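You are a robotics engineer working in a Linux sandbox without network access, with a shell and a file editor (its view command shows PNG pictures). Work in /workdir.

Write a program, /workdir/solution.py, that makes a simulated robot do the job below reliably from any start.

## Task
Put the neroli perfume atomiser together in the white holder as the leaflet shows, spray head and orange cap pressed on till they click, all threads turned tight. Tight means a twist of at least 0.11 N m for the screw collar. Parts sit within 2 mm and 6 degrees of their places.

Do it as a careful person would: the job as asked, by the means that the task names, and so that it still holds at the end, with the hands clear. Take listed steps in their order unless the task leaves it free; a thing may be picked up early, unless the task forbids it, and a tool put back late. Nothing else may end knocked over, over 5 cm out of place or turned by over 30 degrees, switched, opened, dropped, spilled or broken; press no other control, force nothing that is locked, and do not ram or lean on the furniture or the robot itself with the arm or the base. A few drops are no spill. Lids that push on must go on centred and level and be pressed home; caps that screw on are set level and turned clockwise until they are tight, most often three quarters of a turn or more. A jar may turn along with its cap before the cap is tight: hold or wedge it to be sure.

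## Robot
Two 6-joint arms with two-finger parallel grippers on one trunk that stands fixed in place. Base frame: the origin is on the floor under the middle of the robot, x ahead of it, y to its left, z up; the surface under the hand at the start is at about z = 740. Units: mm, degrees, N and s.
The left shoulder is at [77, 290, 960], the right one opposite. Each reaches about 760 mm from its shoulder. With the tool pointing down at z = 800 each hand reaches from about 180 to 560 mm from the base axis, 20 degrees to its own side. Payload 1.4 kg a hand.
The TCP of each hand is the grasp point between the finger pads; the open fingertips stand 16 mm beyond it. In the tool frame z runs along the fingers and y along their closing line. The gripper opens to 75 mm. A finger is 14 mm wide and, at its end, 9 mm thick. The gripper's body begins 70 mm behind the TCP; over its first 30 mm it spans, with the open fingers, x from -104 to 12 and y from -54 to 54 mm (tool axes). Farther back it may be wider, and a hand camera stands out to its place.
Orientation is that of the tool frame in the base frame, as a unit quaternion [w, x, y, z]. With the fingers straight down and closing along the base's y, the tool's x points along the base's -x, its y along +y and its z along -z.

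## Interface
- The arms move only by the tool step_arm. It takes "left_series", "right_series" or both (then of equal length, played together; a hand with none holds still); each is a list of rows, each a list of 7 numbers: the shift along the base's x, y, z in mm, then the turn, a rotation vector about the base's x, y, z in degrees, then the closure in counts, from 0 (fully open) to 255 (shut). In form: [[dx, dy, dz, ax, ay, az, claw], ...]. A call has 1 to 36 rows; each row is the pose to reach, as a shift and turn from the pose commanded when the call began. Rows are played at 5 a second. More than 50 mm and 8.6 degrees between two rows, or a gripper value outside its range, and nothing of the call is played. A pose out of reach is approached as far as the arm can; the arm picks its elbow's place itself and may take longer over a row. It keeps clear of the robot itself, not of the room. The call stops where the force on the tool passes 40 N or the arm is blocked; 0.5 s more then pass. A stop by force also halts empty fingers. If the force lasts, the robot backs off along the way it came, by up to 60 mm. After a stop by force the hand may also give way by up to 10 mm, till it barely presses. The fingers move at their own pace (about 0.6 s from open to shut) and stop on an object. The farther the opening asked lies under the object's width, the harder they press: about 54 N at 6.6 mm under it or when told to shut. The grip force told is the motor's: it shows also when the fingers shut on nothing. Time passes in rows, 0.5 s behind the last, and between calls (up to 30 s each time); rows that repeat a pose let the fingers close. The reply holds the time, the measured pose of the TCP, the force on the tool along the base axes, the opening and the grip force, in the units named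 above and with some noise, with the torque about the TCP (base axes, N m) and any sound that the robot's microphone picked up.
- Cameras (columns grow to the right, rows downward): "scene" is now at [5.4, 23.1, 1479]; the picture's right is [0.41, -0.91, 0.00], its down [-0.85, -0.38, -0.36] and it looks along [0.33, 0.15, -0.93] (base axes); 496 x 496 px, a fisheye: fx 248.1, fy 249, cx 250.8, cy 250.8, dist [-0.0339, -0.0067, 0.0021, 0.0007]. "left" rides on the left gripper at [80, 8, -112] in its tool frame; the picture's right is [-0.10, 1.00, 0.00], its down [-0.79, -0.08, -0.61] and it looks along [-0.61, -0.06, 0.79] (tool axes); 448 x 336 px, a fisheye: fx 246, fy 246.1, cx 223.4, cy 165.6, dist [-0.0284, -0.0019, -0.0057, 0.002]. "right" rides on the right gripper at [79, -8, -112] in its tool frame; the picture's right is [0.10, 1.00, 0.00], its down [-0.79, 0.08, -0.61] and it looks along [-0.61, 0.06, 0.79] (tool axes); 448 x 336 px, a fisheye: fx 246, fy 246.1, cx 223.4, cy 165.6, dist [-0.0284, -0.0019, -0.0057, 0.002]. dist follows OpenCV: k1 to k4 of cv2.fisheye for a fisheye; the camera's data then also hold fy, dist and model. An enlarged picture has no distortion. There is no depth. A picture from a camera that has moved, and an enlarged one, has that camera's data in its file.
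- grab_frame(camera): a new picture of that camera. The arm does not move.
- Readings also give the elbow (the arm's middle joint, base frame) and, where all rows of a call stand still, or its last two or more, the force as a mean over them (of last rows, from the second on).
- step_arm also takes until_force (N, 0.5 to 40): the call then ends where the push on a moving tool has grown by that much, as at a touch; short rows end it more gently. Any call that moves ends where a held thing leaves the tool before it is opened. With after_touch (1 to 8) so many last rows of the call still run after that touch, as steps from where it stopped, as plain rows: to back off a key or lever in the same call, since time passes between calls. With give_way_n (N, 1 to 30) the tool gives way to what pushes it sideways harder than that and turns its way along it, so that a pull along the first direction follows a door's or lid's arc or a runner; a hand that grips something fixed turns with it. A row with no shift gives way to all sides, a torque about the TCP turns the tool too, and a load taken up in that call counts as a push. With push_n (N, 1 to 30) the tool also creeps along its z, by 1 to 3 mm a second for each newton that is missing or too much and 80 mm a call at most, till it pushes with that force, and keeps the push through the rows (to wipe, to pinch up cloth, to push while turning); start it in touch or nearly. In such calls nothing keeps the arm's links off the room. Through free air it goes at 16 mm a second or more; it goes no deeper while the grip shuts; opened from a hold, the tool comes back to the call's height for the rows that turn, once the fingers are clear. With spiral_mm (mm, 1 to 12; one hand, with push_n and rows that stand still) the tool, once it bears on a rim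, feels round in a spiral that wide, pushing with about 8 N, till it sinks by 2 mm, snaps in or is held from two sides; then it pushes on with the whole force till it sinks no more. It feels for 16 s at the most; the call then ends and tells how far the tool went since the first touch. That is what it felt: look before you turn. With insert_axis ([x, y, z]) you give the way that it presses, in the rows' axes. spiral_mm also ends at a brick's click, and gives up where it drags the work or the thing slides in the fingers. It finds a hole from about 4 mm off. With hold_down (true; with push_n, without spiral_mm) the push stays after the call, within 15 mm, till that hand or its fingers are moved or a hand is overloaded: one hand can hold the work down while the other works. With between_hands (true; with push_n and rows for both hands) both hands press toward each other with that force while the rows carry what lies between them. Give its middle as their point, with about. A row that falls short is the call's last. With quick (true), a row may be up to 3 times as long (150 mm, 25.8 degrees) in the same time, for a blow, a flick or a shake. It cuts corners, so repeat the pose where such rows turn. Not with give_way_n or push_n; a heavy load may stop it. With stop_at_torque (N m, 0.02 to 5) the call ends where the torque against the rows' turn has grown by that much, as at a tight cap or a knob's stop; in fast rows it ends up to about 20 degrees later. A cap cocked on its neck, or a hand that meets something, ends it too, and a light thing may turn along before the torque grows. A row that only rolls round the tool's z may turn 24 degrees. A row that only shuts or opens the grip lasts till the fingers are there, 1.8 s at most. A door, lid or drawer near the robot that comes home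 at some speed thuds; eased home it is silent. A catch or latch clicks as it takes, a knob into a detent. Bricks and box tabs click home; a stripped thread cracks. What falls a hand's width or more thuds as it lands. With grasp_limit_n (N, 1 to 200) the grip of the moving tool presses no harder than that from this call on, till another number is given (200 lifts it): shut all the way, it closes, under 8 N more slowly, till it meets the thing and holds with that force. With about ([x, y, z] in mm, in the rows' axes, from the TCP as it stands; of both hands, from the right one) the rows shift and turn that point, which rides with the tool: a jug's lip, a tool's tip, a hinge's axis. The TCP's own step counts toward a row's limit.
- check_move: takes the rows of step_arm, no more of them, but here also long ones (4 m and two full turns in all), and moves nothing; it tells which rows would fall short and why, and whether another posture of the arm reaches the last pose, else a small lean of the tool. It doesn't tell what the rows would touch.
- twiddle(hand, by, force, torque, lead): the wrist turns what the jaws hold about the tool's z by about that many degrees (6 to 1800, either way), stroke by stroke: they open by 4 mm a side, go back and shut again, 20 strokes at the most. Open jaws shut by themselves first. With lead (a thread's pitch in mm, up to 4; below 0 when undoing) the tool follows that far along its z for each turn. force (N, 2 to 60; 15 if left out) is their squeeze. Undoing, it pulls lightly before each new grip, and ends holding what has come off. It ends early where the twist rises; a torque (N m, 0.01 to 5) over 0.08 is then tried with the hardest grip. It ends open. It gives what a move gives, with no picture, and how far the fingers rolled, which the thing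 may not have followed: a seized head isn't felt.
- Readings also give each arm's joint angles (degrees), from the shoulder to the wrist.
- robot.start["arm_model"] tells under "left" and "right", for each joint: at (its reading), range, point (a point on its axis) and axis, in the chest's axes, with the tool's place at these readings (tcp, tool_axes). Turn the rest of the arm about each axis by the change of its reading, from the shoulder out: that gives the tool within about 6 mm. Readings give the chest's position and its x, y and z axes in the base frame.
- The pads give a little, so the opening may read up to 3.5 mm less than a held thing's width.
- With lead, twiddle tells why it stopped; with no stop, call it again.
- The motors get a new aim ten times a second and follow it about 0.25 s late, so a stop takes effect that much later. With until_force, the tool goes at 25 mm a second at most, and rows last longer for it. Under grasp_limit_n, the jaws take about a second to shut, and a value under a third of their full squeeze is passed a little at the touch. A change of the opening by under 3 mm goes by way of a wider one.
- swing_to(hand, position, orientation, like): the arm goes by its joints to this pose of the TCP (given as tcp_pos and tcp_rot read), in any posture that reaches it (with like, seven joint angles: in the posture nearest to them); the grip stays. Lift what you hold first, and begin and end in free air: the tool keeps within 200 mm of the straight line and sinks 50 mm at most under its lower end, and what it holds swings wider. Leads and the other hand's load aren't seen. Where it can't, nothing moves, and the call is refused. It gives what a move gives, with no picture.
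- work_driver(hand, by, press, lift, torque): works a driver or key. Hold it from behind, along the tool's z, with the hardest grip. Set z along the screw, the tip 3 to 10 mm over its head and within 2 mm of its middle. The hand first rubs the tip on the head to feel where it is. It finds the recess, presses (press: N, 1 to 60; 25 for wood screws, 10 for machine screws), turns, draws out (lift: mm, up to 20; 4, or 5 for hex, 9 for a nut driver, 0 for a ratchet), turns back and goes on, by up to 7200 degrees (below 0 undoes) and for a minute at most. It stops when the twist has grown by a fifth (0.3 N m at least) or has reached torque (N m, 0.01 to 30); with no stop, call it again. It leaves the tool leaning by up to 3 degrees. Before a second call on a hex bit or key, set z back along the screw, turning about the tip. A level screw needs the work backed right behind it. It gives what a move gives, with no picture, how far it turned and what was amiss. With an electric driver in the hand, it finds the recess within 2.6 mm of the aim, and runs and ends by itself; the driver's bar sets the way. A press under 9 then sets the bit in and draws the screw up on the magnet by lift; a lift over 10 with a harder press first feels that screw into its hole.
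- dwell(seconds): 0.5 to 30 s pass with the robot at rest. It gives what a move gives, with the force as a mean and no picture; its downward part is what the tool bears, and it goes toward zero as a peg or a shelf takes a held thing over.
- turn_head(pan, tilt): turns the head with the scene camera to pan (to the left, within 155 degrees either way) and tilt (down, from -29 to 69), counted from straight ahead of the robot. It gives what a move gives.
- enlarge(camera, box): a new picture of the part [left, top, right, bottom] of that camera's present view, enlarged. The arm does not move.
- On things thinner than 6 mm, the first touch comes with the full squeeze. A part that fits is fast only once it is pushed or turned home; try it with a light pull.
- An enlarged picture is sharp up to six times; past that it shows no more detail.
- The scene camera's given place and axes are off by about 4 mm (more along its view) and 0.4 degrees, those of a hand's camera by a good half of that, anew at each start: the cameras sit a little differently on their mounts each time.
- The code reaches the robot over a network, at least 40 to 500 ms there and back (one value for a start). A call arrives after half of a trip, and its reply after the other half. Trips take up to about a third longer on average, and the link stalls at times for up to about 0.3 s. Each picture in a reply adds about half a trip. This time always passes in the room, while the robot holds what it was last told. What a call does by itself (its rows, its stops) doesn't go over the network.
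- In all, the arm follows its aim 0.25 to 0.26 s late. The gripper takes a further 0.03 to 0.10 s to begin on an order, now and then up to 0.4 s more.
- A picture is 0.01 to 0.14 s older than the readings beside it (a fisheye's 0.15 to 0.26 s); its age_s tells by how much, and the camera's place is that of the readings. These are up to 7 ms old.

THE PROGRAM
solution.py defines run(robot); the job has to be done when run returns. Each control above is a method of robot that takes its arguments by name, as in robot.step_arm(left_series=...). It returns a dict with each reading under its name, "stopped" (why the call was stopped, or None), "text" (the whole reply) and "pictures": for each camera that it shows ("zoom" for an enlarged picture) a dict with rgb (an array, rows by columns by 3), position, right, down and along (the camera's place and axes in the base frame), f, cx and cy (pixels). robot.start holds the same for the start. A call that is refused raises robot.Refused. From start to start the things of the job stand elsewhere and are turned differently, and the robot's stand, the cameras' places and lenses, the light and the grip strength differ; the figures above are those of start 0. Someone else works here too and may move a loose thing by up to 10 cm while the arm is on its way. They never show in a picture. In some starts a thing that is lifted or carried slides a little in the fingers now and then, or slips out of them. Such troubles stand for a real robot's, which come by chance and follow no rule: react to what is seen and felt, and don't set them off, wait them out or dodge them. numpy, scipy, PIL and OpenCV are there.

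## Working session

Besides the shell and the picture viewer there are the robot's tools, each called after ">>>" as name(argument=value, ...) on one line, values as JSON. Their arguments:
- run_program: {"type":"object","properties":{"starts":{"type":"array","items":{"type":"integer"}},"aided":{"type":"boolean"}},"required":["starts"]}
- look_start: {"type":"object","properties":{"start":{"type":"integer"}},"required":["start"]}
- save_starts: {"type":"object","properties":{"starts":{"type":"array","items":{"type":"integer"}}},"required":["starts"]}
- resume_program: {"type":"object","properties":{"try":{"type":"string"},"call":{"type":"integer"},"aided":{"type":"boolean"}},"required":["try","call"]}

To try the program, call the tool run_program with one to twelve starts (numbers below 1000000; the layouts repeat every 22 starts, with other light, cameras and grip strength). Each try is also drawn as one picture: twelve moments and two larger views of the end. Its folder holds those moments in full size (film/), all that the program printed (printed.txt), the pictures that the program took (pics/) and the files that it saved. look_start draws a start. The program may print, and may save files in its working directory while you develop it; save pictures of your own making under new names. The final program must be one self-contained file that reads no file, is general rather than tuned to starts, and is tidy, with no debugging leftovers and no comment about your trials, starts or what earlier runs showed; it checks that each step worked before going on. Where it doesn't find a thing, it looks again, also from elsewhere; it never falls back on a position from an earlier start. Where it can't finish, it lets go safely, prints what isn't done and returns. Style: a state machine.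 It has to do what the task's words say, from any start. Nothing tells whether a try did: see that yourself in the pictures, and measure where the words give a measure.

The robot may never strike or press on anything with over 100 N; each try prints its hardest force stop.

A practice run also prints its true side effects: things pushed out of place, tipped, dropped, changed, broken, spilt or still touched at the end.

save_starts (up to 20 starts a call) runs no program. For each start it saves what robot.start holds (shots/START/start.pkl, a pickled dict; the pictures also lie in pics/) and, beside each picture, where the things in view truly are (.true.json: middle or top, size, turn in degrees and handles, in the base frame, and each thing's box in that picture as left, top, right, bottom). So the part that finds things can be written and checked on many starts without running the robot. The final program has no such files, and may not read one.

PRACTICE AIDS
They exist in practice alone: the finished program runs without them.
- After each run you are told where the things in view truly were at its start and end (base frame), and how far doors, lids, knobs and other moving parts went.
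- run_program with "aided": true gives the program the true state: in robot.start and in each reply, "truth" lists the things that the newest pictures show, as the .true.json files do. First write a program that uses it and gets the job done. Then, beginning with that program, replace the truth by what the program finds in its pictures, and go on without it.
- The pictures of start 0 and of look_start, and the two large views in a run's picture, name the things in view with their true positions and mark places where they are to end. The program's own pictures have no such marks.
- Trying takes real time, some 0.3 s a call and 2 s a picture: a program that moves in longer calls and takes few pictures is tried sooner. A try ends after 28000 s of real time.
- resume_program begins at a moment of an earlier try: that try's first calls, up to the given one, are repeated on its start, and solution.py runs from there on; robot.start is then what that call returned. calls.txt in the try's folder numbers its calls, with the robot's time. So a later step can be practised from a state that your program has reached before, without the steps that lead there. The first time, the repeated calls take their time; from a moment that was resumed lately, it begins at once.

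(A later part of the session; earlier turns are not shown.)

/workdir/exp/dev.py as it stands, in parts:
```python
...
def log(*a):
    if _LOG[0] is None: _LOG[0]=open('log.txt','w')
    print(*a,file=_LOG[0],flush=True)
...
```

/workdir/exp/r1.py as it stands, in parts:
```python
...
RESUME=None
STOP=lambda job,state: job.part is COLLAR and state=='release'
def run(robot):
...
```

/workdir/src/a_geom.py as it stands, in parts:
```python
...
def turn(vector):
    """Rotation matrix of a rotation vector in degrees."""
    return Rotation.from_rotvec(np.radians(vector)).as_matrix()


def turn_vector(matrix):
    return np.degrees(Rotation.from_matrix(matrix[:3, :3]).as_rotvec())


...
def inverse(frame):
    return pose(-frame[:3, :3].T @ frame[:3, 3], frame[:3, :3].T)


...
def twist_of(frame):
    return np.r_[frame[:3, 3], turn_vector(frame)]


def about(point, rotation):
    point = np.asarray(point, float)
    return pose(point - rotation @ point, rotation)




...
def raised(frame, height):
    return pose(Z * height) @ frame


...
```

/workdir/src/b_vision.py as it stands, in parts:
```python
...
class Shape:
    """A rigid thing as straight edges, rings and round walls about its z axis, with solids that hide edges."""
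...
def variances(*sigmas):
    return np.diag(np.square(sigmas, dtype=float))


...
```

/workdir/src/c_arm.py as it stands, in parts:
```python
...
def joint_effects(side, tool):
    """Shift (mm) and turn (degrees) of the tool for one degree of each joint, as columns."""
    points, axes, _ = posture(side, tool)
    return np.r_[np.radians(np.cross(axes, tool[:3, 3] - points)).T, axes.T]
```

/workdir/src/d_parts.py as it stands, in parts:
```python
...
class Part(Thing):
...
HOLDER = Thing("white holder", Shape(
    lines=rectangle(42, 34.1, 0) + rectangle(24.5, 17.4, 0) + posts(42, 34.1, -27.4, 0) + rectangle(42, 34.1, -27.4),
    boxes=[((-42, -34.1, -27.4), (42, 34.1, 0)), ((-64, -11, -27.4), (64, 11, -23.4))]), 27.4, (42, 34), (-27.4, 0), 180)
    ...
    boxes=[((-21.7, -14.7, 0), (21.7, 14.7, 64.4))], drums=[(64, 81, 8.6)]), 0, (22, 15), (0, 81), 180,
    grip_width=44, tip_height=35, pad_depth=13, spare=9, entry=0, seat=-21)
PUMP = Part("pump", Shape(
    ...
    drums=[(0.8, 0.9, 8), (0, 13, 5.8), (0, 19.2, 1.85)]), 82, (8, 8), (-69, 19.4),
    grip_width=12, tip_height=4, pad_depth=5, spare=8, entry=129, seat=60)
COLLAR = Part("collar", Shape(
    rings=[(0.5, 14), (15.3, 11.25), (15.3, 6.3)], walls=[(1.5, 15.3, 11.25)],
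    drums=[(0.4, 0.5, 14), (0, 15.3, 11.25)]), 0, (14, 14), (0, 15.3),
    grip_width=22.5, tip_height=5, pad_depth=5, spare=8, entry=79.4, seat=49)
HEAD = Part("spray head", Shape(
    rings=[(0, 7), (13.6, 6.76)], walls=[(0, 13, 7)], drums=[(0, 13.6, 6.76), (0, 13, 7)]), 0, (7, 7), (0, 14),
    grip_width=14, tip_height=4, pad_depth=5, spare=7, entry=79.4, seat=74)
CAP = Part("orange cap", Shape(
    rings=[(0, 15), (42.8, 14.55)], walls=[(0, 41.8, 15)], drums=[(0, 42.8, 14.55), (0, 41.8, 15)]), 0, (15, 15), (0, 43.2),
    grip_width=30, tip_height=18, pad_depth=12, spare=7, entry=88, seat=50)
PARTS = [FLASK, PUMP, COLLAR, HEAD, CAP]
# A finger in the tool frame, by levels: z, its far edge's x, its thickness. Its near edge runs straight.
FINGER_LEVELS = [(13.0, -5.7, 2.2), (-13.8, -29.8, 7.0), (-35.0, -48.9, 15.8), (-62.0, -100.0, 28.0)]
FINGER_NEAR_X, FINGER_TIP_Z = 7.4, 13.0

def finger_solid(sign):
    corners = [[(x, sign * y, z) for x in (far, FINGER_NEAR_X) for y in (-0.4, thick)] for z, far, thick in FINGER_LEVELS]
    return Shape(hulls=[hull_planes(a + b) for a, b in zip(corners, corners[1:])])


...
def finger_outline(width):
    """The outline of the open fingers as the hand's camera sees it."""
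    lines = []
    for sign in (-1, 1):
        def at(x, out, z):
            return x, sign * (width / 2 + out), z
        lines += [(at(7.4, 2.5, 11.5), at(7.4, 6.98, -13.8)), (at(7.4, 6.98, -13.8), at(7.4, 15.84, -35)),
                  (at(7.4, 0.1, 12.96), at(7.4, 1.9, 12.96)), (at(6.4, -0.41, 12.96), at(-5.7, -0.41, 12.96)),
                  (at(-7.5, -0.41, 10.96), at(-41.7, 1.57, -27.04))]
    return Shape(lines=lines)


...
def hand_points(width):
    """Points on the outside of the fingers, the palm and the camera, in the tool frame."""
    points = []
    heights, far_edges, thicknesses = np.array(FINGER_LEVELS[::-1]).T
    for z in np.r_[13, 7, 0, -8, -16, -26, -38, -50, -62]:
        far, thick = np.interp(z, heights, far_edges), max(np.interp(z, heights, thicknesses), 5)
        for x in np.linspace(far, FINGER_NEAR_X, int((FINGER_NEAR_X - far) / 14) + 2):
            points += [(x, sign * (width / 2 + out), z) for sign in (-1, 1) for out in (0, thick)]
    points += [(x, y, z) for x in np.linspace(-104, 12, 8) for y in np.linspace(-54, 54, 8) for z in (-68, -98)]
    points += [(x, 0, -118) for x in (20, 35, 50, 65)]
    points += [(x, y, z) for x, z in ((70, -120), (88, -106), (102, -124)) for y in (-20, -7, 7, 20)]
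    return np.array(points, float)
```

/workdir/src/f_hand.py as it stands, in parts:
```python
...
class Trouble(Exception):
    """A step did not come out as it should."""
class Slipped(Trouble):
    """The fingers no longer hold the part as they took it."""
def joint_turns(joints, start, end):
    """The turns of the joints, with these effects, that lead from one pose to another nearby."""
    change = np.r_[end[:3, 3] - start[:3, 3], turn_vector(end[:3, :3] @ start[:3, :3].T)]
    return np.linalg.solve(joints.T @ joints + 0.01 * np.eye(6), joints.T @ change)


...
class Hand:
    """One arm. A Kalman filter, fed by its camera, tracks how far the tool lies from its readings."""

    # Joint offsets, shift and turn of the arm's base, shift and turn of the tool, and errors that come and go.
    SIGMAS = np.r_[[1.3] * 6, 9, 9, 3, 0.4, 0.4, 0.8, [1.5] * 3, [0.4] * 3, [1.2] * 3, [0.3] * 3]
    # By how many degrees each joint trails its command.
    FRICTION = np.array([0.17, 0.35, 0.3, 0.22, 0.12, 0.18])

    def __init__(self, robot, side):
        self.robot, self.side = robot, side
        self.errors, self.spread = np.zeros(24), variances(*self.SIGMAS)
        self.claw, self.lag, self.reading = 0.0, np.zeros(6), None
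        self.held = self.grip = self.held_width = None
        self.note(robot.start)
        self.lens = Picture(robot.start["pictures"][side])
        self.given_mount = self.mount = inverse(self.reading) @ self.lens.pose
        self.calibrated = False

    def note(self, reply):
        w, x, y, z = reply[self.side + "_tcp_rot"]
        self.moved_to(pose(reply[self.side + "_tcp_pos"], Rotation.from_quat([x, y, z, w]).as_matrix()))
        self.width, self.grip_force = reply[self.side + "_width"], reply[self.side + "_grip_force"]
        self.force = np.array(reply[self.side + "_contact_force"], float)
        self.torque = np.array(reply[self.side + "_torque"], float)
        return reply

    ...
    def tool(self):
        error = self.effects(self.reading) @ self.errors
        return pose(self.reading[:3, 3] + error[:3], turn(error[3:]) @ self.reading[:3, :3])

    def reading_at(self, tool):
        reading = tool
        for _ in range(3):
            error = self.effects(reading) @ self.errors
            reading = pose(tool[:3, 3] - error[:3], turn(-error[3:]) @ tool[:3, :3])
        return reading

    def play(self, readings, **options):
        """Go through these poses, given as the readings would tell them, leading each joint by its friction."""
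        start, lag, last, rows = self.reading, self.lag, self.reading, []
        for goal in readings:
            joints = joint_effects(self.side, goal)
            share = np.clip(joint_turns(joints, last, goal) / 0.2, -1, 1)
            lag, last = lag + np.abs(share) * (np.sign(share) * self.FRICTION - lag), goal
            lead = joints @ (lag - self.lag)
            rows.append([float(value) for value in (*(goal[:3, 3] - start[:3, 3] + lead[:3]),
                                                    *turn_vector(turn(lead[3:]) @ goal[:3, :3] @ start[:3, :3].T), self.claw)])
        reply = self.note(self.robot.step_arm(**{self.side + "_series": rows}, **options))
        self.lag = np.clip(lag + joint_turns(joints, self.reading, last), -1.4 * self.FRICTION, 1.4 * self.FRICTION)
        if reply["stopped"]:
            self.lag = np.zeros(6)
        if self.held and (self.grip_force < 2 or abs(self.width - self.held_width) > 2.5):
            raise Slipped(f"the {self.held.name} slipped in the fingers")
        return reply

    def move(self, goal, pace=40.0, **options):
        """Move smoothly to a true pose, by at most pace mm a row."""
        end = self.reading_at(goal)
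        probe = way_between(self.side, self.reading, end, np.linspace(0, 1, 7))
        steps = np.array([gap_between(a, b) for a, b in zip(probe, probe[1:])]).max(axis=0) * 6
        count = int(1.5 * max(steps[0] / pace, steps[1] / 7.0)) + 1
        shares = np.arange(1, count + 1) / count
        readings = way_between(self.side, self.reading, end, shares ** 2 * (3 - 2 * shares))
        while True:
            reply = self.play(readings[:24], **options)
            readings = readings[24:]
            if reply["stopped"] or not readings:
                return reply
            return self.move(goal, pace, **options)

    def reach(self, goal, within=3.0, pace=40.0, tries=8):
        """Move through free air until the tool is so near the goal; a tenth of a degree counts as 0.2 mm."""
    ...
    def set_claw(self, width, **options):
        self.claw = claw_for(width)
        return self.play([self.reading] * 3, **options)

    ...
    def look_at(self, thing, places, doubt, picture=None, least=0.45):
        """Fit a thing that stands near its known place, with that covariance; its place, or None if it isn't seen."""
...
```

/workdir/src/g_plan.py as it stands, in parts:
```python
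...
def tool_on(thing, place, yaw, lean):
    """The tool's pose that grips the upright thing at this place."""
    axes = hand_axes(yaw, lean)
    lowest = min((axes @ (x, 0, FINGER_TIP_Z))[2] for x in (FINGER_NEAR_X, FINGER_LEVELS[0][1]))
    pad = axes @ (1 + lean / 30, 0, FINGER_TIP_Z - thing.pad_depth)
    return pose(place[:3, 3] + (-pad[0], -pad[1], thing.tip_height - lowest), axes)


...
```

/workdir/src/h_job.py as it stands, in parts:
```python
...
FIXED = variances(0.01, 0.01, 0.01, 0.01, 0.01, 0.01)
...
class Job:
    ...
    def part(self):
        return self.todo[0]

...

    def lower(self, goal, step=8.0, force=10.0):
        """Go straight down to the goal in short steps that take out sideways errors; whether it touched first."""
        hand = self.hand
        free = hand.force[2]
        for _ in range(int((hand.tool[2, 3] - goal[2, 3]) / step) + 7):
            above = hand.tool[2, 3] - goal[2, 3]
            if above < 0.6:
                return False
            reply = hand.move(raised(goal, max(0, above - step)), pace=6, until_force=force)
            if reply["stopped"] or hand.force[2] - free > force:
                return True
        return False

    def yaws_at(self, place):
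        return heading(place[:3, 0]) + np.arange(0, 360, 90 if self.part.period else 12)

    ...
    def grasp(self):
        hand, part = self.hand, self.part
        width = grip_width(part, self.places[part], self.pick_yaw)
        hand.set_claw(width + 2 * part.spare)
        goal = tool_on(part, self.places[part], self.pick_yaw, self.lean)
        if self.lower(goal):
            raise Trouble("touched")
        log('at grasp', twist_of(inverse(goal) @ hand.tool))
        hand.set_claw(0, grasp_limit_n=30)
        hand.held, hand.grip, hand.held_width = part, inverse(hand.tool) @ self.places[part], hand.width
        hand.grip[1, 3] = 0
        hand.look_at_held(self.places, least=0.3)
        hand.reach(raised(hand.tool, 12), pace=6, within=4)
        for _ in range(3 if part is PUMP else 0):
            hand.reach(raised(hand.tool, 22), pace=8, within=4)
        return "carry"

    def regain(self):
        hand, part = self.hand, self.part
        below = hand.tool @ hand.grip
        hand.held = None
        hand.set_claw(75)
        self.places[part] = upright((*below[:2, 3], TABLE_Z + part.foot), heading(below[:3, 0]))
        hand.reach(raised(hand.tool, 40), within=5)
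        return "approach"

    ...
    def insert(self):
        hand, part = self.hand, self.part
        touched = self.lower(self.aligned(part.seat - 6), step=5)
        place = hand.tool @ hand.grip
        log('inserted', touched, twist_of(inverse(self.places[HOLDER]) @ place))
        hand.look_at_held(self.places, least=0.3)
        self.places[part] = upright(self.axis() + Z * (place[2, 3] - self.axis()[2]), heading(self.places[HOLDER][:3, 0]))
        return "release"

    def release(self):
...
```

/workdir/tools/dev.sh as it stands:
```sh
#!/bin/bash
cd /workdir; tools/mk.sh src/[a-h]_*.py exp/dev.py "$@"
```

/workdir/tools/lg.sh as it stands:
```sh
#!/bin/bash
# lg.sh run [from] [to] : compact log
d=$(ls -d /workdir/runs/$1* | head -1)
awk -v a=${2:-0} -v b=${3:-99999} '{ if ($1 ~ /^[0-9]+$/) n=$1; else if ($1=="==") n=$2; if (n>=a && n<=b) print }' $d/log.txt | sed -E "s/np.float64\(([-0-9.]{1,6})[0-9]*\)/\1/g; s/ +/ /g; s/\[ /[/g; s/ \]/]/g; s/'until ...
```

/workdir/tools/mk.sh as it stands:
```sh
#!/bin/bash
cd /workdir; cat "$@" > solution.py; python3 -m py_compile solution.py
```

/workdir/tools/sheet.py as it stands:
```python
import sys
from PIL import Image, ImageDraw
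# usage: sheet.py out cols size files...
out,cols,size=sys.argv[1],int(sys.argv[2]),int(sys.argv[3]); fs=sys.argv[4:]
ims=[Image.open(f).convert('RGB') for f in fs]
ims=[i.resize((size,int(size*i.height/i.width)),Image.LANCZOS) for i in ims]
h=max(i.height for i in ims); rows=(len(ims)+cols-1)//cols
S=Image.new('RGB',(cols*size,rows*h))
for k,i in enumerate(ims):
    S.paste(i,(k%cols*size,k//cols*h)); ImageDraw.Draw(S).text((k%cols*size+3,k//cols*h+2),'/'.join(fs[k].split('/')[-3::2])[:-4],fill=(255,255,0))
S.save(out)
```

```bash
cd /workdir
tools/py - <<'E'
s=open('src/d_parts.py').read()
s=s.replace('''FINGER_LEVELS = [(13.0, -5.7, 2.2), (-13.8, -29.8, 7.0), (-35.0, -48.9, 15.8), (-62.0, -100.0, 28.0)]
FINGER_NEAR_X, FINGER_TIP_Z = 7.4, 13.0''','''FINGER_LEVELS = [(16.0, -7.7, 3.2), (-11.4, -32.4, 8.0), (-33.1, -52.0, 17.1), (-62.0, -100.0, 28.0)]
FINGER_NEAR_X, FINGER_TIP_Z = 5.7, 16.0''')
s=s.replace("for y in (-0.4, thick)]","for y in (0.4, thick)]")
a=s.index("        lines += [(at(7.4, 2.5"); b=s.index("    return Shape(lines=lines)")
k=1.024
def t(x,o,z): return f"at({79.5+(x-79.5)*k:.2f}, {(37.5+o)*k-37.5:.2f}, {-112.7+(z+112.7)*k:.2f})"
s=s[:a]+f'''        lines += [({t(7.4,2.5,11.5)}, {t(7.4,6.98,-13.8)}), ({t(7.4,6.98,-13.8)}, {t(7.4,15.84,-35)}),
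                  ({t(7.4,.1,12.96)}, {t(7.4,1.9,12.96)}), ({t(6.4,-.41,12.96)}, {t(-5.7,-.41,12.96)}),
                  ({t(-7.5,-.41,10.96)}, {t(-41.7,1.57,-27.04)})]
'''+s[b:]
s=s.replace("np.r_[13, 7, 0, -8,","np.r_[16, 9, 1, -7,")
s=s.replace("entry=0, seat=-21)","entry=0, seat=-20)").replace("entry=129, seat=60)","entry=130, seat=61)").replace("entry=79.4, seat=49)","entry=80.4, seat=57)")
s=s.replace("grip_width=22.5, tip_height=5,","grip_width=22.5, tip_height=4.5,").replace("tip_height=35, pad_depth=13","tip_height=33, pad_depth=14")
open('src/d_parts.py','w').write(s)

s=open('src/f_hand.py').read()
a=s.index('    def play(self'); b=s.index('    def move(self')
s=s[:a]+'''    def play(self, readings, push=None, **options):
        """Go through these poses, given as the readings would tell them.

        Each joint's command leads by its friction and by what makes the tool push down with so many newtons.
        Without a push the hand is in free air, and what it falls short by is made up in later moves.
        """
        start = last = self.reading
        drag, rows = np.clip(self.lag - self.load, -self.FRICTION, self.FRICTION), []
        for goal in readings:
            joints = joint_effects(self.side, goal)
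            share = np.clip(joint_turns(joints, last, goal) / 0.2, -1, 1)
            drag, last = drag + np.abs(share) * (np.sign(share) * self.FRICTION - drag), goal
            self.load = -(push or 0) * np.degrees(joints[2]) / 1000 / self.STIFFNESS
            lead = joints @ (drag + self.load - self.lag)
            rows.append([float(value) for value in (*(goal[:3, 3] - start[:3, 3] + lead[:3]),
                                                    *turn_vector(turn(lead[3:]) @ goal[:3, :3] @ start[:3, :3].T), self.claw)])
        reply = self.note(self.robot.step_arm(**{self.side + "_series": rows}, **options))
        self.lag = drag + self.load + joint_turns(joints, self.reading, last)
        if push is None:
            self.lag = np.clip(self.lag, -1.4 * self.FRICTION, 1.4 * self.FRICTION)
        if reply["stopped"]:
            self.lag = self.load = np.zeros(6)
        if self.held and (self.grip_force < 2 or abs(self.width - self.held_width) > 2.5):
            raise Slipped(f"the {self.held.name} slipped in the fingers")
        return reply

'''+s[b:]
s=s.replace('''    FRICTION = np.array([0.17, 0.35, 0.3, 0.22, 0.12, 0.18])
''','''    FRICTION = np.array([0.17, 0.32, 0.24, 0.2, 0.1, 0.12])
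    # The torque (N m) that a joint gives for each degree it trails.
    STIFFNESS = np.radians([80, 80, 80, 10, 10, 10])
''')
s=s.replace("self.claw, self.lag, self.reading = 0.0, np.zeros(6), None","self.claw, self.lag, self.load, self.reading = 0.0, np.zeros(6), np.zeros(6), None")
s=s.replace("return self.play([self.reading] * 3, **options)","return self.play([self.reading] * 3, **options)")
open('src/f_hand.py','w').write(s)

s=open('src/h_job.py').read()
a=s.index('    def lower(self'); b=s.index('    def yaws_at')
s=s[:a]+'''    def lower(self, goal, step=6.0):
        """Go straight down to the goal in short steps that take out sideways errors; whether it got there."""
        hand, stalls = self.hand, 0
        for _ in range(int((hand.tool[2, 3] - goal[2, 3]) / step) + 9):
            above = hand.tool[2, 3] - goal[2, 3]
            if above < 0.8:
                return True
            reply = hand.move(raised(goal, max(0, above - step)), pace=6, push=1.5 * stalls, until_force=12)
            gained = above - (hand.tool[2, 3] - goal[2, 3])
            stalls = stalls + 1 if gained < 0.25 * min(step, above) else 0
            if reply["stopped"] or stalls > 1:
                break
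        return False

'''+s[b:]
s=s.replace('''        if self.lower(goal):
            raise Trouble("touched")''','''        if not self.lower(goal):
            log("touched")''')
s=s.replace('''        return "release"
''','''        return "screw" if part is COLLAR else "press" if part in (HEAD, CAP) else "release"

    def screw(self):
        hand = self.hand
        hand.held = None
        place = self.places[COLLAR]
        for stroke in range(9):
            first = self.place_yaw + (60 if stroke else 0)
            if stroke:
                hand.play([hand.reading] * 2, push=0)
                hand.set_claw(34)
                hand.reach(tool_on(COLLAR, place, first, self.lean), within=1.5)
                hand.set_claw(0, grasp_limit_n=30, push=0)
            log('stroke', stroke)
            start, axis, done = hand.tool, place[:3, 3], 0
            while first - done > self.place_yaw - 59:
                base = raised(start, hand.tool[2, 3] - start[2, 3])
                reply = hand.play([hand.reading_at(about(axis, turn(-Z * (done + a))) @ base) for a in (5, 10, 15, 20)], push=4)
                done += 20
                if abs(hand.torque[2]) > 0.7 or 'crack' in reply['text']:
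                    return "release"
            hand.look_at(HOLDER, self.places, FIXED)
            seen = hand.look_at(COLLAR, self.places, variances(1, 1, 3, 1, 1, 1), least=0)
            log(twist_of(inverse(self.places[HOLDER]) @ seen), self.robot.truth['screw collar'])
            place[2, 3] = seen[2, 3]
        return "release"

    def press(self):
        hand = self.hand
        for push in (5, 10, 15, 20, 25, 30):
            reply = hand.play([hand.reading] * 3, push=push)
            log(twist_of(inverse(self.places[HOLDER]) @ hand.tool @ hand.grip))
            if 'click' in reply['text']:
                break
        hand.play([hand.reading] * 3, push=0)
        return "release"
''')
s=s.replace('''        hand.held = None
        hand.set_claw(hand.width + 2 * part.spare)
''','''        hand.held = None
        hand.play([hand.reading] * 2, push=0)
        hand.set_claw(hand.width + 2 * part.spare)
''')
open('src/h_job.py','w').write(s)
s=open('exp/r1.py').read()
s=s.replace("job.part is COLLAR and state=='release'","False")
open('exp/r1.py','w').write(s)
E
sed -i 's/grip_width=14, tip_height=4, pad_depth=5, spare=7, entry=79.4, seat=74/grip_width=14, tip_height=4, pad_depth=5, spare=7, entry=80.4, seat=72/; s/spare=7, entry=88, seat=50/spare=7, entry=90, seat=52/' src/d_parts.py; tools/dev.sh exp/r1.py
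```

```text
(no output)
```

>>> run_program(starts=[3], aided=true)

```text
start 3: the program ran to its end; ended at 515 s after 394 calls; force stops 2, the hardest at 42 N; side effects: none; picture: runs/012_start3/film.png
truly, at the start (base frame, mm): neroli flask middle [424.0, -215.0, 780.0], turned -147.0 degrees; screw collar middle [286.0, -346.0, 748.0], turned -56.0 degrees; spray head middle [573.0, -306.0, 747.0], turned -136.0 degrees; perfume overcap middle [516.0, -464.0, 761.0], turned 152.0 degrees; pump holder middle [537.0, -181.0, 781.0], turned -96.0 degrees; red lipstick refill middle [588.0, -99.0, 779.0], turned -135.0 degrees; leaflet middle [676.0, -549.0, 873.0], turned -141.0 degrees; orange lipstick refill middle [622.0, -65.0, 779.0], turned -135.0 degrees; pink lipstick refill middle [622.0, -133.0, 779.0], turned -135.0 degrees; refill holder middle [622.0, -99.0, 754.0], turned -135.0 degrees; supply carton middle [198.0, -813.0, 785.0], turned -131.0 degrees; purple lipstick refill middle [656.0, -99.0, 779.0], turned -135.0 degrees
truly, at the end (base frame, mm): neroli flask middle [421.0, -315.0, 788.0], turned -135.0 degrees; screw collar middle [421.0, -315.0, 826.0], turned 101.0 degrees; perfume overcap middle [421.0, -315.0, 842.0], turned -171.0 degrees; pump holder middle [537.0, -180.0, 781.0], turned -96.0 degrees; pink lipstick refill middle [622.0, -133.0, 779.0], turned -135.0 degrees; red lipstick refill middle [588.0, -99.0, 779.0], turned -135.0 degrees; cream header sign middle [686.0, -205.0, 795.0], turned -135.0 degrees; slotted sign holder middle [686.0, -205.0, 749.0], turned -135.0 degrees; refill holder middle [622.0, -99.0, 754.0], turned -135.0 degrees; purple lipstick refill middle [656.0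, -99.0, 779.0], turned -135.0 degrees; orange lipstick refill middle [622.0, -65.0, 779.0], turned -135.0 degrees; leaflet middle [676.0, -549.0, 873.0], turned -141.0 degrees
```

```bash
cd /workdir && tools/lg.sh 012 | grep -E '^(==|inserted|placed|at grasp|touched|SLIP|plan)' | tr '\n' ';' | cut -c1-2500; echo; tools/lg.sh 012 | awk '/screw$/{p=1} p&&/release$/{exit} p' | grep -vE 'fit white|fit collar' | sed -E "s/.*(F\[.*)/\1/; s/\{'name.*centre'/ /; s/'size.*'yaw'/yaw/; s/'foot.*//" | awk '/^F/{ if ($0 ~ /g0\./) next; sub(/^F/,""); split($0,a,"T"); split(a[2],t,"[],[]"); split(a[1],f,"[] []"); printf "%s/%s ",f[4],t[4]; if ($0 ~ /sound|crack|click|stopped/) printf "%s",$0; next} {print "\n"$0}' | grep -v '^$'
```

```text
== 0 survey;== 9 plan;plan (3.62, 'right', 15, -57.0, 315.41);== 9 approach;== 18 grasp;at grasp [0.1 0.1 -0.1 0.2 -0.1 0.1];== 31 carry;== 46 insert;inserted False [1. -1.3 -19.6 -0.2 -0.6 -179.9];== 57 release;placed [-0.2 -0.5 -21.3 0. 0.2 0.2];== 62 plan;plan (2.39, 'right', 29, 11.99, 357.41);== 62 approach;== 68 grasp;at grasp [-1.1 0.4 -0.2 0.1 -0.3 0.];== 81 carry;== 96 insert;inserted False [4.1 -3.1 57.8 0.5 -1.3 -156.1];== 120 release;placed [-0.2 -0.1 59.9 -0. -0.2 0.];== 125 plan;plan (1.81, 'right', 8, 4.0, 357.41);== 125 approach;== 131 grasp;at grasp [0.7 1.1 -0.7 0.1 0.1 0.1];== 139 carry;== 153 insert;inserted False [0.8 -0.2 65.9 -0.1 -0.1 -107.];== 160 screw;== 273 release;placed [0.9 2.1 54.6 -0.3 0.1 0.];== 278 plan;plan (2.64, 'right', 29, 32.0, 357.41);== 278 approach;== 287 grasp;at grasp [-0.5 -0.9 -0.1 0.2 0.1 0.1];== 296 carry;== 315 insert;inserted False [0.5 -0.3 78.9 -0.5 0.3 142.6];== 321 press;== 328 release;placed [-0.4 1.6 75.7 -0. -0.2 -0.];== 334 plan;plan (3.00, 'right', 29, 320.0, 357.41);== 334 approach;==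 342 grasp;at grasp [0.9 -0.1 0.6 0.3 0.2 0.1];== 352 carry;== 369 insert;inserted False [2.3 -1. 52.6 -1. 0.3 149.5];== 381 press;== 388 release;placed [0.5 -0. 51.3 0.1 0. 0.];

== 160 screw
stroke 0
4./ 0.02 2.9/ 0.01 4./ 0.01 
[-1.1 0.8 65.2 0.8 -0.2 -0.]  : [420.0, -317.0, 838.0], yaw: -122.0, 'tilt': 2, 
-0.7/ -0.03 0.2/ 0.01 
stroke 1
2.5/ 0.0 4.2/ 0.01 3.3/ 0.03 4.3/ 0.05 4.7/ 0.01 4.4/ 0.02 
[-0.2 1.3 59.7 -0.3 0. 0.]  : [419.0, -314.0, 835.0], yaw: 107.0, 'tilt': 13, 
0.7/ 0.0 0.5/ -0.01 
stroke 2
3./ 0.06 2.7/ 0.05 3.3/ 0.05 2.8/ 0.05 3.3/ 0.04 4.2/ 0.04 
[0.1 1.2 58.7 0.7 -0.2 0.]  : [421.0, -316.0, 831.0], yaw: -16.0, 'tilt': 1, 
-0.3/ -0.03 0.5/ 0.02 
stroke 3
3.3/ 0.05 4./ 0.04 3.5/ -0.03 3.4/ 0.01 2.1/ 0.05 3.3/ 0.04 
[0.6 1.7 57.6 0.2 0. 0.]  : [421.0, -315.0, 830.0], yaw: -136.0, 'tilt': 0, 
0.2/ 0.01 -0.1/ 0.0 
stroke 4
3.5/ 0.02 3.8/ 0.03 4.5/ 0.06 3.6/ 0.0 3./ 0.03 1.8/ 0.04 
[-0.5 1.4 56.6 0.1 -0.3 0.]  : [420.0, -315.0, 829.0], yaw: 105.0, 'tilt': 1, 
0.4/ -0.01 0.4/ 0.0 
stroke 5
3.2/ 0.06 3.6/ 0.04 3.4/ 0.03 3.1/ 0.02 3.3/ 0.02 3.8/ 0.02 
[0.5 2. 55.5 -0.1 0.1 0.]  : [421.0, -315.0, 828.0], yaw: -15.0, 'tilt': 0, 
-0.2/ 0.03 -0.9/ -0.02 
stroke 6
2.9/ 0.01 1.8/ 0.05 5.1/ 0.05 6./ 0.04 3.1/ 0.03 1.4/ -0.02 
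[0.3 2.1 54.7 -0. -0.1 0.]  : [420.0, -315.0, 827.0], yaw: -134.0, 'tilt': 0, 
0.9/ -0.01 1.1/ 0.03 
stroke 7
4./ 0.03 2.2/ 0.05 4.3/ 0.05 3.3/ 0.03 3.2/ 0.1 4.5/ 0.19 
[-0. 2. 53.5 -0.1 -0.2 0.]  : [420.0, -315.0, 826.0], yaw: 107.0, 'tilt': 1, 
0.9/ 0.03 -0.2/ 0.01 
stroke 8
2.2/ 0.23 2.4/ 0.34 3.8/ 0.07 2.4/ 0.2 1.5/ 0.32 1.2/ 0.06 
[-0.2 1.9 53.6 -0. -0.4 0.]  : [420.0, -315.0, 826.0], yaw: 100.0, 'tilt': 1, 
```

```bash
cd /workdir && tools/lg.sh 012 146 160 | cut -c1-170; echo ...; tools/lg.sh 012 252 274 | cut -c1-230;  echo ...; tools/lg.sh 012 312 333 | cut -c1-230; echo ...; tools/lg.sh 012 376 388 | cut -c1-260; cd runs/012_start3; ../../tools/py ../../tools/sheet.py /tmp/a.png 6 330 $(ls ov_*.jpg | awk -F_ '($2>=145 && $2<=195)|| $2>=270' | head -30)
```

```text
 146 fit white holder s=0.82 n=511 d=[-0.7 -0.7 -0.3 -0. 0. -0.] sig=[0.5 0.5 0.6 0.2 0.3 0.2] f=693 dist=230
off [-1.3 1.2 -8.2 0.2 0.3 -0.3] grip [2.7 0. 21. -0. -172. -0.] [1.2 -0.5 20.8]
 147 r 1x[-0. -0.9 -4.2 0.2 -0.3 -0.2 255.] -> [419.9 -313.1 871.7] F[0.5 0.6 1.1] T[-0.03, -0.01, 0.04] w22.3 g26.0
 148 r 1x[-0.5 -1.1 2. 0.3 -0.3 0.1 255.] -> [418.6 -314.8 871.4] F[0.3 -0.5 0.7] T[-0.01, 0.01, -0.02] w22.3 g26.0
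 149 r 1x[0.1 1.3 0.2 -0.3 -0. 0.1 255.] -> [417.4 -314.1 870.1] F[0.7 -0.4 0.7] T[0.01, 0.02, 0.02] w22.3 g26.3
 150 r 1x[0.8 -0.4 0.2 -0.1 0.2 0.1 255.] -> [417.3 -314.6 870.4] F[-0.8 -0.1 -0.1] T[0.02, 0.01, -0.01] w22.3 g26.6
 151 r 1x[1.2 -0.1 1.1 -0.1 -0.1 -0.4 255.] -> [417.6 -314.4 870.7] F[0. 0.1 0.1] T[0.03, 0.0, -0.02] w22.3 g26.1
 152 r 1x[0.9 -0.1 0.7 -0. 0. 0.1 255.] -> [420.7 -314.5 873.] F[-0.7 0.3 -0.2] T[-0.04, 0.05, 0.01] w22.3 g26.4
 153 r 1x[-3. 0.1 -1.9 0. 0.6 0.1 255.] -> [419.4 -314. 872.4] F[-0.1 -0.1 0.7] T[-0.02, 0.01, 0.02] w22.3 g26.0
== 153 insert
 154 r 2x[0.8 -1. -5.4 0. -0.3 -0.3 255.] {uf: 12} -> [418.7 -315.4 865.8] F[-1.2 0.3 0.8] T[0.01, -0.01, 0.02] w22.3 g26.2
 155 r 2x[-0. 1.1 -6.6 0. -0. 0.1 255.] {uf: 12} -> [418.3 -314.5 861.7] F[-0.1 -0.8 0.1] T[0.0, 0.01, 0.01] w22.3 g26.1
 156 r 2x[-0.1 0. -4.2 0. 0. 0. 255.] {uf: 12} -> [418.3 -314.4 857.3] F[0.5 -0.9 -0.1] T[-0.01, 0.0, 0.03] w22.3 g26.4
 157 r 2x[-0. -0.1 -4.4 0. 0. -0. 255.] {uf: 12} -> [419.3 -314.5 853.9] F[-2.1 0.3 1.6] T[-0.02, -0.02, 0.04] w22.3 g25.7
 158 r 2x[-0. -0. -3.4 -0. -0. 0.1 255.] {uf: 12} -> [419.4 -314.5 853.8] F[-0.1 0.3 3.8] T[0.01, 0.03, 0.01] w22.3 g26.3
 159 r 2x[-1.7 0.1 -3.2 0. 0.5 0.1 255.] {uf: 12} -> [419.4 -314. 853.6] F[-0.3 0.1 5.3] T[0.02, 0.01, -0.01] w22.3 g26.3
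inserted False [0.8 -0.2 65.9 -0.1 -0.1 -107.]
 160 fit collar s=0.81 n=404 d=[-0. -0.1 0. -0.2 0.1 0.] sig=[1.7 2.5 3. 3.5 2.3 1.2] f=1330 dist=154
== 160 screw
stroke 0
...
 252 r 4x[-3.4 0.5 -8.1 -0.1 1. -20.1 255.] -> [418.6 -314.7 843.4] F[-1.6 -1.5 4.] T[0.07, 0.0, 0.03] w22.0 g27.5
 253 r 4x[0.7 -0.5 -0.5 -0.3 -0.4 -20. 255.] -> [419.4 -315.4 843.6] F[0.4 0.1 2.2] T[0.03, 0.0, 0.05] w22.0 g26.8
 254 r 4x[0.4 -0.7 0.1 -0.4 -0.2 -20. 255.] -> [420.2 -315.3 843.2] F[1. -0.8 4.3] T[0.05, 0.02, 0.05] w22.0 g26.5
 255 r 4x[-2.8 -0.8 1.2 -0.4 0.1 -20. 255.] -> [420.3 -315.3 843.] F[2.9 -0.4 3.3] T[-0.1, 0.05, 0.03] w21.5 g26.7
 256 r 4x[-0.1 -1. -0. -0.2 -0.1 -20. 255.] -> [420.3 -314.8 842.3] F[-1. 0.2 3.2] T[-0.03, -0.04, 0.1] w21.5 g26.4
 257 r 4x[-0.3 -0.9 -0.3 -0.1 0.1 -20. 255.] -> [420.7 -316.4 842.4] F[1.5 0.1 4.5] T[-0.07, 0.1, 0.19] w21.5 g26.5
 258 fit white holder s=0.89 n=540 d=[-0.3 -0.4 0. 0. 0. -0.1] sig=[1.3 1.3 1.3 0.3 0.3 0.3] f=720 dist=200
 259 fit collar s=0.88 n=301 d=[-0.1 2.2 -1.1 -0.2 -0.2 0.] sig=[1.1 1. 3. 1. 1. 1.] f=1253 dist=154
[-0. 2. 53.5 -0.1 -0.2 0.] {'name': 'screw collar', 'centre': [420.0, -315.0, 826.0], 'size': [28.0, 28.0, 16.0], 'yaw': 107.0, 'tilt': 1, 'foot_top_z': [818.0, 834.0]}
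 260 r 2x[6. 3. 6.8 1.6 -2. 1.8 255.] -> [420.1 -316.4 842.9] F[0.8 -0.2 0.9] T[-0.03, 0.03, 0.03] w22.2 g26.4
 261 r 3x[-0.8 0.2 0.8 1. -0.3 0.3 139.4] -> [418.9 -314.7 841.9] F[0.4 -0.3 0.1] T[-0.01, -0.03, 0.03] w34.1 g0.0
 262 r 24x[-2.1 -1. 1.7 -2.5 -1.8 116.1 139.4] -> [416.7 -316.7 843.2] F[-1.8 0.2 0.] T[-0.01, -0.01, -0.04] w34.1 g0.0
 263 r 1x[1.8 0.7 -1.9 0.1 -0.3 2.1 139.4] -> [419.4 -317. 842.6] F[-0.2 -0.4 0.] T[0.02, -0.02, -0.03] w34.1 g0.0
 264 r 1x[-0.6 0.9 -0.3 -0.1 0. -0.1 139.4] -> [418.8 -315.6 842.] F[1.4 -0.1 -0.2] T[0.0, 0.0, 0.0] w34.1 g0.1
 265 r 3x[0.2 -0.3 0.3 0. -0. -0. 255.] {'grasp_limit_n': 30} -> [418.5 -315.4 842.] F[-0.9 -0.2 -0.2] T[-0.02, 0.01, 0.01] w22.0 g31.8
stroke 8
 266 r 4x[-2.6 -0.6 -9.1 -0.2 1.1 -20.2 255.] -> [420. -315.7 841.3] F[-0.6 -0.7 2.2] T[-0.07, -0.04, 0.23] w22.4 g31.2
 267 r 4x[0.3 -0.5 -0.6 -0.3 -0.4 -20. 255.] -> [421.2 -315.7 840.8] F[-0.9 -0.4 2.4] T[0.02, -0.01, 0.34] w21.9 g29.9
 268 r 4x[-0.8 -0.6 -0.6 -0.1 0. -20. 255.] -> [420.6 -315.9 840.1] F[0.9 0.2 3.8] T[-0.03, 0.01, 0.07] w21.9 g29.0
 269 r 4x[-1.9 -0.6 0.2 -0.2 0.2 -20. 255.] -> [419.8 -315.8 839.2] F[-0.3 1.4 2.4] T[-0.03, -0.01, 0.2] w22.4 g31.8
 270 r 4x[-0.8 -0.5 -0. -0.1 0.1 -20.1 255.] -> [419.8 -315.3 838.6] F[-0.7 0.7 1.5] T[-0.05, -0.05, 0.32] w21.8 g29.9
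 271 r 4x[-0.4 -0.3 -0.2 -0.1 0.3 -20.1 255.] -> [419.3 -314.9 838.2] F[-0.9 0.1 1.2] T[-0.03, 0.0, 0.06] w22.1 g29.3
 272 fit white holder s=0.86 n=546 d=[-0.7 -0.2 -0. 0. 0.1 -0.] sig=[1.3 1.3 1.3 0.3 0.3 0.3] f=721 dist=198
 273 fit collar s=0.89 n=301 d=[-0.3 2.1 0.2 -0.1 -0.4 0.] sig=[1.1 1. 3. 1. 1. 1.] f=1252 dist=153
[-0.2 1.9 53.6 -0. -0.4 0.] {'name': 'screw collar', 'centre': [420.0, -315.0, 826.0], 'size': [28.0, 28.0, 16.0], 'yaw': 100.0, 'tilt': 1, 'foot_top_z': [818.0, 834.0]}
== 273 release
 274 r 2x[5.2 4. 6.6 2.8 -2. 0.9 255.] -> [419. -314.6 839.1] F[1.5 0.7 0.5] T[-0.08, 0.03, 0.04] w22.1 g29.4
...
 312 r 1x[-0.2 -0.7 0.8 0.1 0.2 -0.2 255.] -> [419.3 -315.7 871.9] F[0.7 0.1 0.1] T[0.06, 0.01, -0.03] w13.2 g31.2
 313 r 1x[0.2 1.4 0.7 -0. 0.1 0.3 255.] -> [417.5 -314.9 871.5] F[-1.4 -1.2 -0.2] T[-0.01, -0.01, 0.01] w13.2 g31.6
 314 r 1x[0.8 -0.6 1.1 0.1 -0.5 -0.2 255.] -> [418.4 -315.8 872.2] F[2.8 0.3 0.3] T[-0.02, -0.01, 0.01] w13.2 g31.2
 315 r 1x[0.1 1.3 -0.4 -0. 0.1 0.2 255.] -> [418.2 -314.7 871.7] F[0.1 -0.4 0.4] T[0.01, -0.02, -0.02] w13.2 g31.3
== 315 insert
 316 r 2x[-2.2 -1. -7.7 0.1 0.4 -0.2 255.] {uf: 12} -> [417.8 -315.7 868.7] F[0.1 0.6 1.8] T[-0.01, 0.05, -0.02] w13.2 g31.2
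 317 r 2x[0.5 0.9 -2.6 -0.1 -0.1 0.1 255.] {uf: 12} -> [419. -314.4 868.4] F[-1.5 -0.6 1.7] T[0.0, 0.0, 0.01] w13.2 g31.4
 318 r 2x[-5.8 -1.1 -5.4 0.1 1.4 -0.2 255.] {uf: 12} -> [418.4 -316.1 867.1] F[-1.1 1. 5.9] T[0.02, 0.0, 0.03] w13.2 g31.0
 319 r 2x[5.8 1.2 3.7 -0.1 -1.4 0.2 255.] {uf: 12} -> [419. -314.7 867.1] F[-0.7 -0.7 4.2] T[0.01, 0.04, -0.01] w13.2 g30.9
 320 r 2x[-5.7 -0.6 -5. 0.1 1.4 -0.1 255.] {uf: 12} -> [419. -314.8 866.6] F[-1.8 -0.8 4.9] T[0.01, 0.01, 0.01] w13.2 g31.5
inserted False [0.5 -0.3 78.9 -0.5 0.3 142.6]
 321 fit spray head s=0.83 n=171 d=[0.1 -0. 0. -0. 0.1 -0.] sig=[3. 1.1 2.9 1.4 3.9 1.2] f=1322 dist=150
== 321 press
 322 r 3x[-12.1 0.5 -6.7 0.1 2.7 0. 255.] -> [417.8 -314. 866.] F[-0.2 0.5 5.] T[0.02, -0.06, 0.0] w13.2 g31.5
[0.2 1.2 78.3 -0.4 0. 142.7]
 323 r 3x[-17.5 0.7 -15.6 0.2 4.5 0. 255.] -> [417.2 -314.1 861.3] F[-0.5 0.6 9.7] T[-0.01, -0.06, -0.02] w13.2 g31.2 heard: snap
[-0.3 1.6 73.6 -0.1 -0.1 142.7]
 324 r 3x[-16.7 0.6 -15.8 0.1 4.1 0. 255.] -> [417.2 -314.7 860.1] F[-2.6 0.1 16.1] T[0.02, -0.05, 0.03] w13.2 g31.0
[-0.9 1.3 72.4 0.3 -0.4 142.6]
 325 r 3x[-17.4 0.7 -17. 0.2 4.6 0. 255.] -> [415.5 -314.4 855.] F[-5. 0.6 25.7] T[0.01, -0.12, 0.0] w13.2 g31.3
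[-2.1 2.9 67.2 1.5 -1. 142.6]
 326 r 3x[-16.5 0.7 -19.2 0.2 4.7 0. 255.] -> [415.5 -315.9 843.2] F[-4.7 -0.3 30.5] T[-0.01, -0.1, 0.02] w13.3 g30.5
[-3.4 2.2 55.3 3.3 -1.9 142.5]
 327 r 3x[-14. 0.2 -24.6 0.2 4.9 -0. 255.] -> [426.9 -316.1 851.1] F[-1. 0.2 5.6] T[-0.04, -0.06, -0.01] w13.2 g28.4 stops so far: 1, the hardest at 42 N stopped in row 2 (right hand): the force on the tool passed its limit at 42 
[5. -6.9 63.2 0.4 -0.4 142.6]
 328 r 3x[0. 0. 0. 0. 0. 0. 255.] -> [426.8 -316.3 851.1] F[-1.3 -0.7 4.2] T[0.0, -0.02, 0.01] w13.2 g28.0 stops so far: 1, the hardest at 42 N
== 328 release
 329 r 2x[0. 0. 0. 0. 0. 0. 255.] -> [426.8 -316.3 851.] F[-0.9 -0.9 4.3] T[0.03, -0.02, 0.0] w13.2 g28.6 stops so far: 1, the hardest at 42 N
 330 r 3x[0. 0. 0. 0. 0. 0. 162.5] -> [424.1 -316.9 849.1] F[-0.5 0.6 0.2] T[-0.01, -0.01, -0.03] w27.4 g0.1 stops so far: 1, the hardest at 42 N
 331 r 4x[0. 0.3 35.3 0. 0.1 -0. 162.5] -> [415.3 -316. 872.9] F[-0.1 -0.4 0.1] T[-0.03, -0.03, 0.0] w27.4 g0.0 stops so far: 1, the hardest at 42 N
 332 r 2x[7.9 -0.7 8.8 -0.1 -2.1 0.1 162.5] -> [421.5 -316.8 880.9] F[-0.3 0.1 -1.4] T[-0.03, -0.03, -0.02] w27.4 g0.0 stops so far: 1, the hardest at 42 N
 333 fit white holder s=0.81 n=373 d=[1. 0.2 0.1 0. -0. 0.] sig=[1.3 1.3 1.2 0.3 0.3 0.3] f=622 dist=216
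...
 376 r 2x[0. 1.1 -4.8 -0. 0. 0.2 255.] {uf: 12} -> [420.8 -314.7 862.1] F[-0.2 0. 1.] T[-0.02, 0.03, 0.0] w28.7 g26.5 stops so far: 1, the hardest at 42 N
 377 r 2x[0. 0.7 -4.4 -0. 0. 0.1 255.] {uf: 12} -> [420.1 -313.8 857.5] F[1. 0.3 0.] T[-0.02, 0.0, -0.01] w28.7 g25.9 stops so far: 1, the hardest at 42 N
 378 r 2x[-0.1 -0.7 -4.6 -0. 0. -0.1 255.] {uf: 12} -> [421.1 -314.5 854.3] F[-0.7 -1.4 2.1] T[0.04, 0.03, -0.03] w28.7 g26.5 stops so far: 1, the hardest at 42 N
 379 r 2x[0. 0.5 -3.2 -0. 0. 0.1 255.] {uf: 12} -> [421.4 -314.7 853.9] F[-0.7 0.2 6.3] T[-0.05, 0.15, 0.0] w28.7 g26.2 stops so far: 1, the hardest at 42 N
 380 r 2x[-5.3 0.4 -4.9 0. 1.3 0. 255.] {uf: 12} -> [421.3 -314. 853.9] F[-0.7 -0.9 6.3] T[-0.03, 0.11, 0.02] w28.7 g26.6 stops so far: 1, the hardest at 42 N
inserted False [2.3 -1. 52.6 -1. 0.3 149.5]
 381 fit orange cap s=0.76 n=240 d=[-0.2 -0.1 0. -0.4 0.3 -0.] sig=[3.4 1.5 2.9 1.7 3.8 1.2] f=930 dist=157
== 381 press
 382 r 3x[-10.7 1.1 -5.9 0.3 2.4 0.2 255.] -> [420.8 -313.3 853.3] F[-2.3 -0.8 7.6] T[0.01, 0.05, 0.0] w28.7 g26.5 stops so far: 1, the hardest at 42 N
[2.6 -0.2 52. -1.4 -0.3 149.6]
 383 r 3x[-17.9 0.7 -15.5 0.2 4.5 0. 255.] -> [420.4 -314.1 851.6] F[-1.5 0.7 12.8] T[-0.07, 0.1, 0.01] w28.7 g26.5 heard: snap stops so far: 1, the hardest at 42 N
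[1.5 -0.2 50.3 -0.6 -0.6 149.6]
 384 r 3x[-16.5 0.6 -13.7 0.1 4.3 0.1 255.] -> [420.2 -313.7 850.8] F[-4. -0.8 21.] T[-0.04, 0.08, 0.03] w28.7 g26.3 stops so far: 1, the hardest at 42 N
[1.4 0.3 49.5 -0. -0.8 149.6]
 385 r 3x[-16.6 0.2 -14.9 0. 4.5 -0.1 255.] -> [418.5 -313.8 846.4] F[-4.7 -0.6 24.9] T[-0.07, 0.01, 0.04] w28.7 g26.9 stops so far: 1, the hardest at 42 N
[-0.3 1.8 45. 1.2 -1.3 149.7]
 386 r 3x[-16.2 0.4 -17.7 0.1 4.6 -0. 255.] -> [418.1 -314.2 843.] F[-8.2 0.4 34.7] T[0.06, -0.14, -0.01] w28.8 g26.8 stops so far: 1, the hardest at 42 N
[-1.4 2.2 41.6 2.6 -1.8 149.6]
 387 r 3x[-13.8 0.2 -16.2 0.1 4.3 -0.1 255.] -> [424.3 -314.5 846.7] F[-0.6 -1. 2.3] T[0.01, -0.02, 0.03] w28.7 g25.9 stops so far: 2, the hardest at 42 N stopped in row 2 (right hand): the force on the tool passed its limit at 41 N (the readings are from afte
[3.2 -3. 45.3 1.1 -1. 149.4]
 388 r 3x[0. 0. 0. 0. 0. 0. 255.] -> [424.3 -314.5 846.7] F[-0.8 -0.8 2.7] T[0.0, 0.02, -0.01] w28.7 g26.7 stops so far: 2, the hardest at 42 N
== 388 release
```

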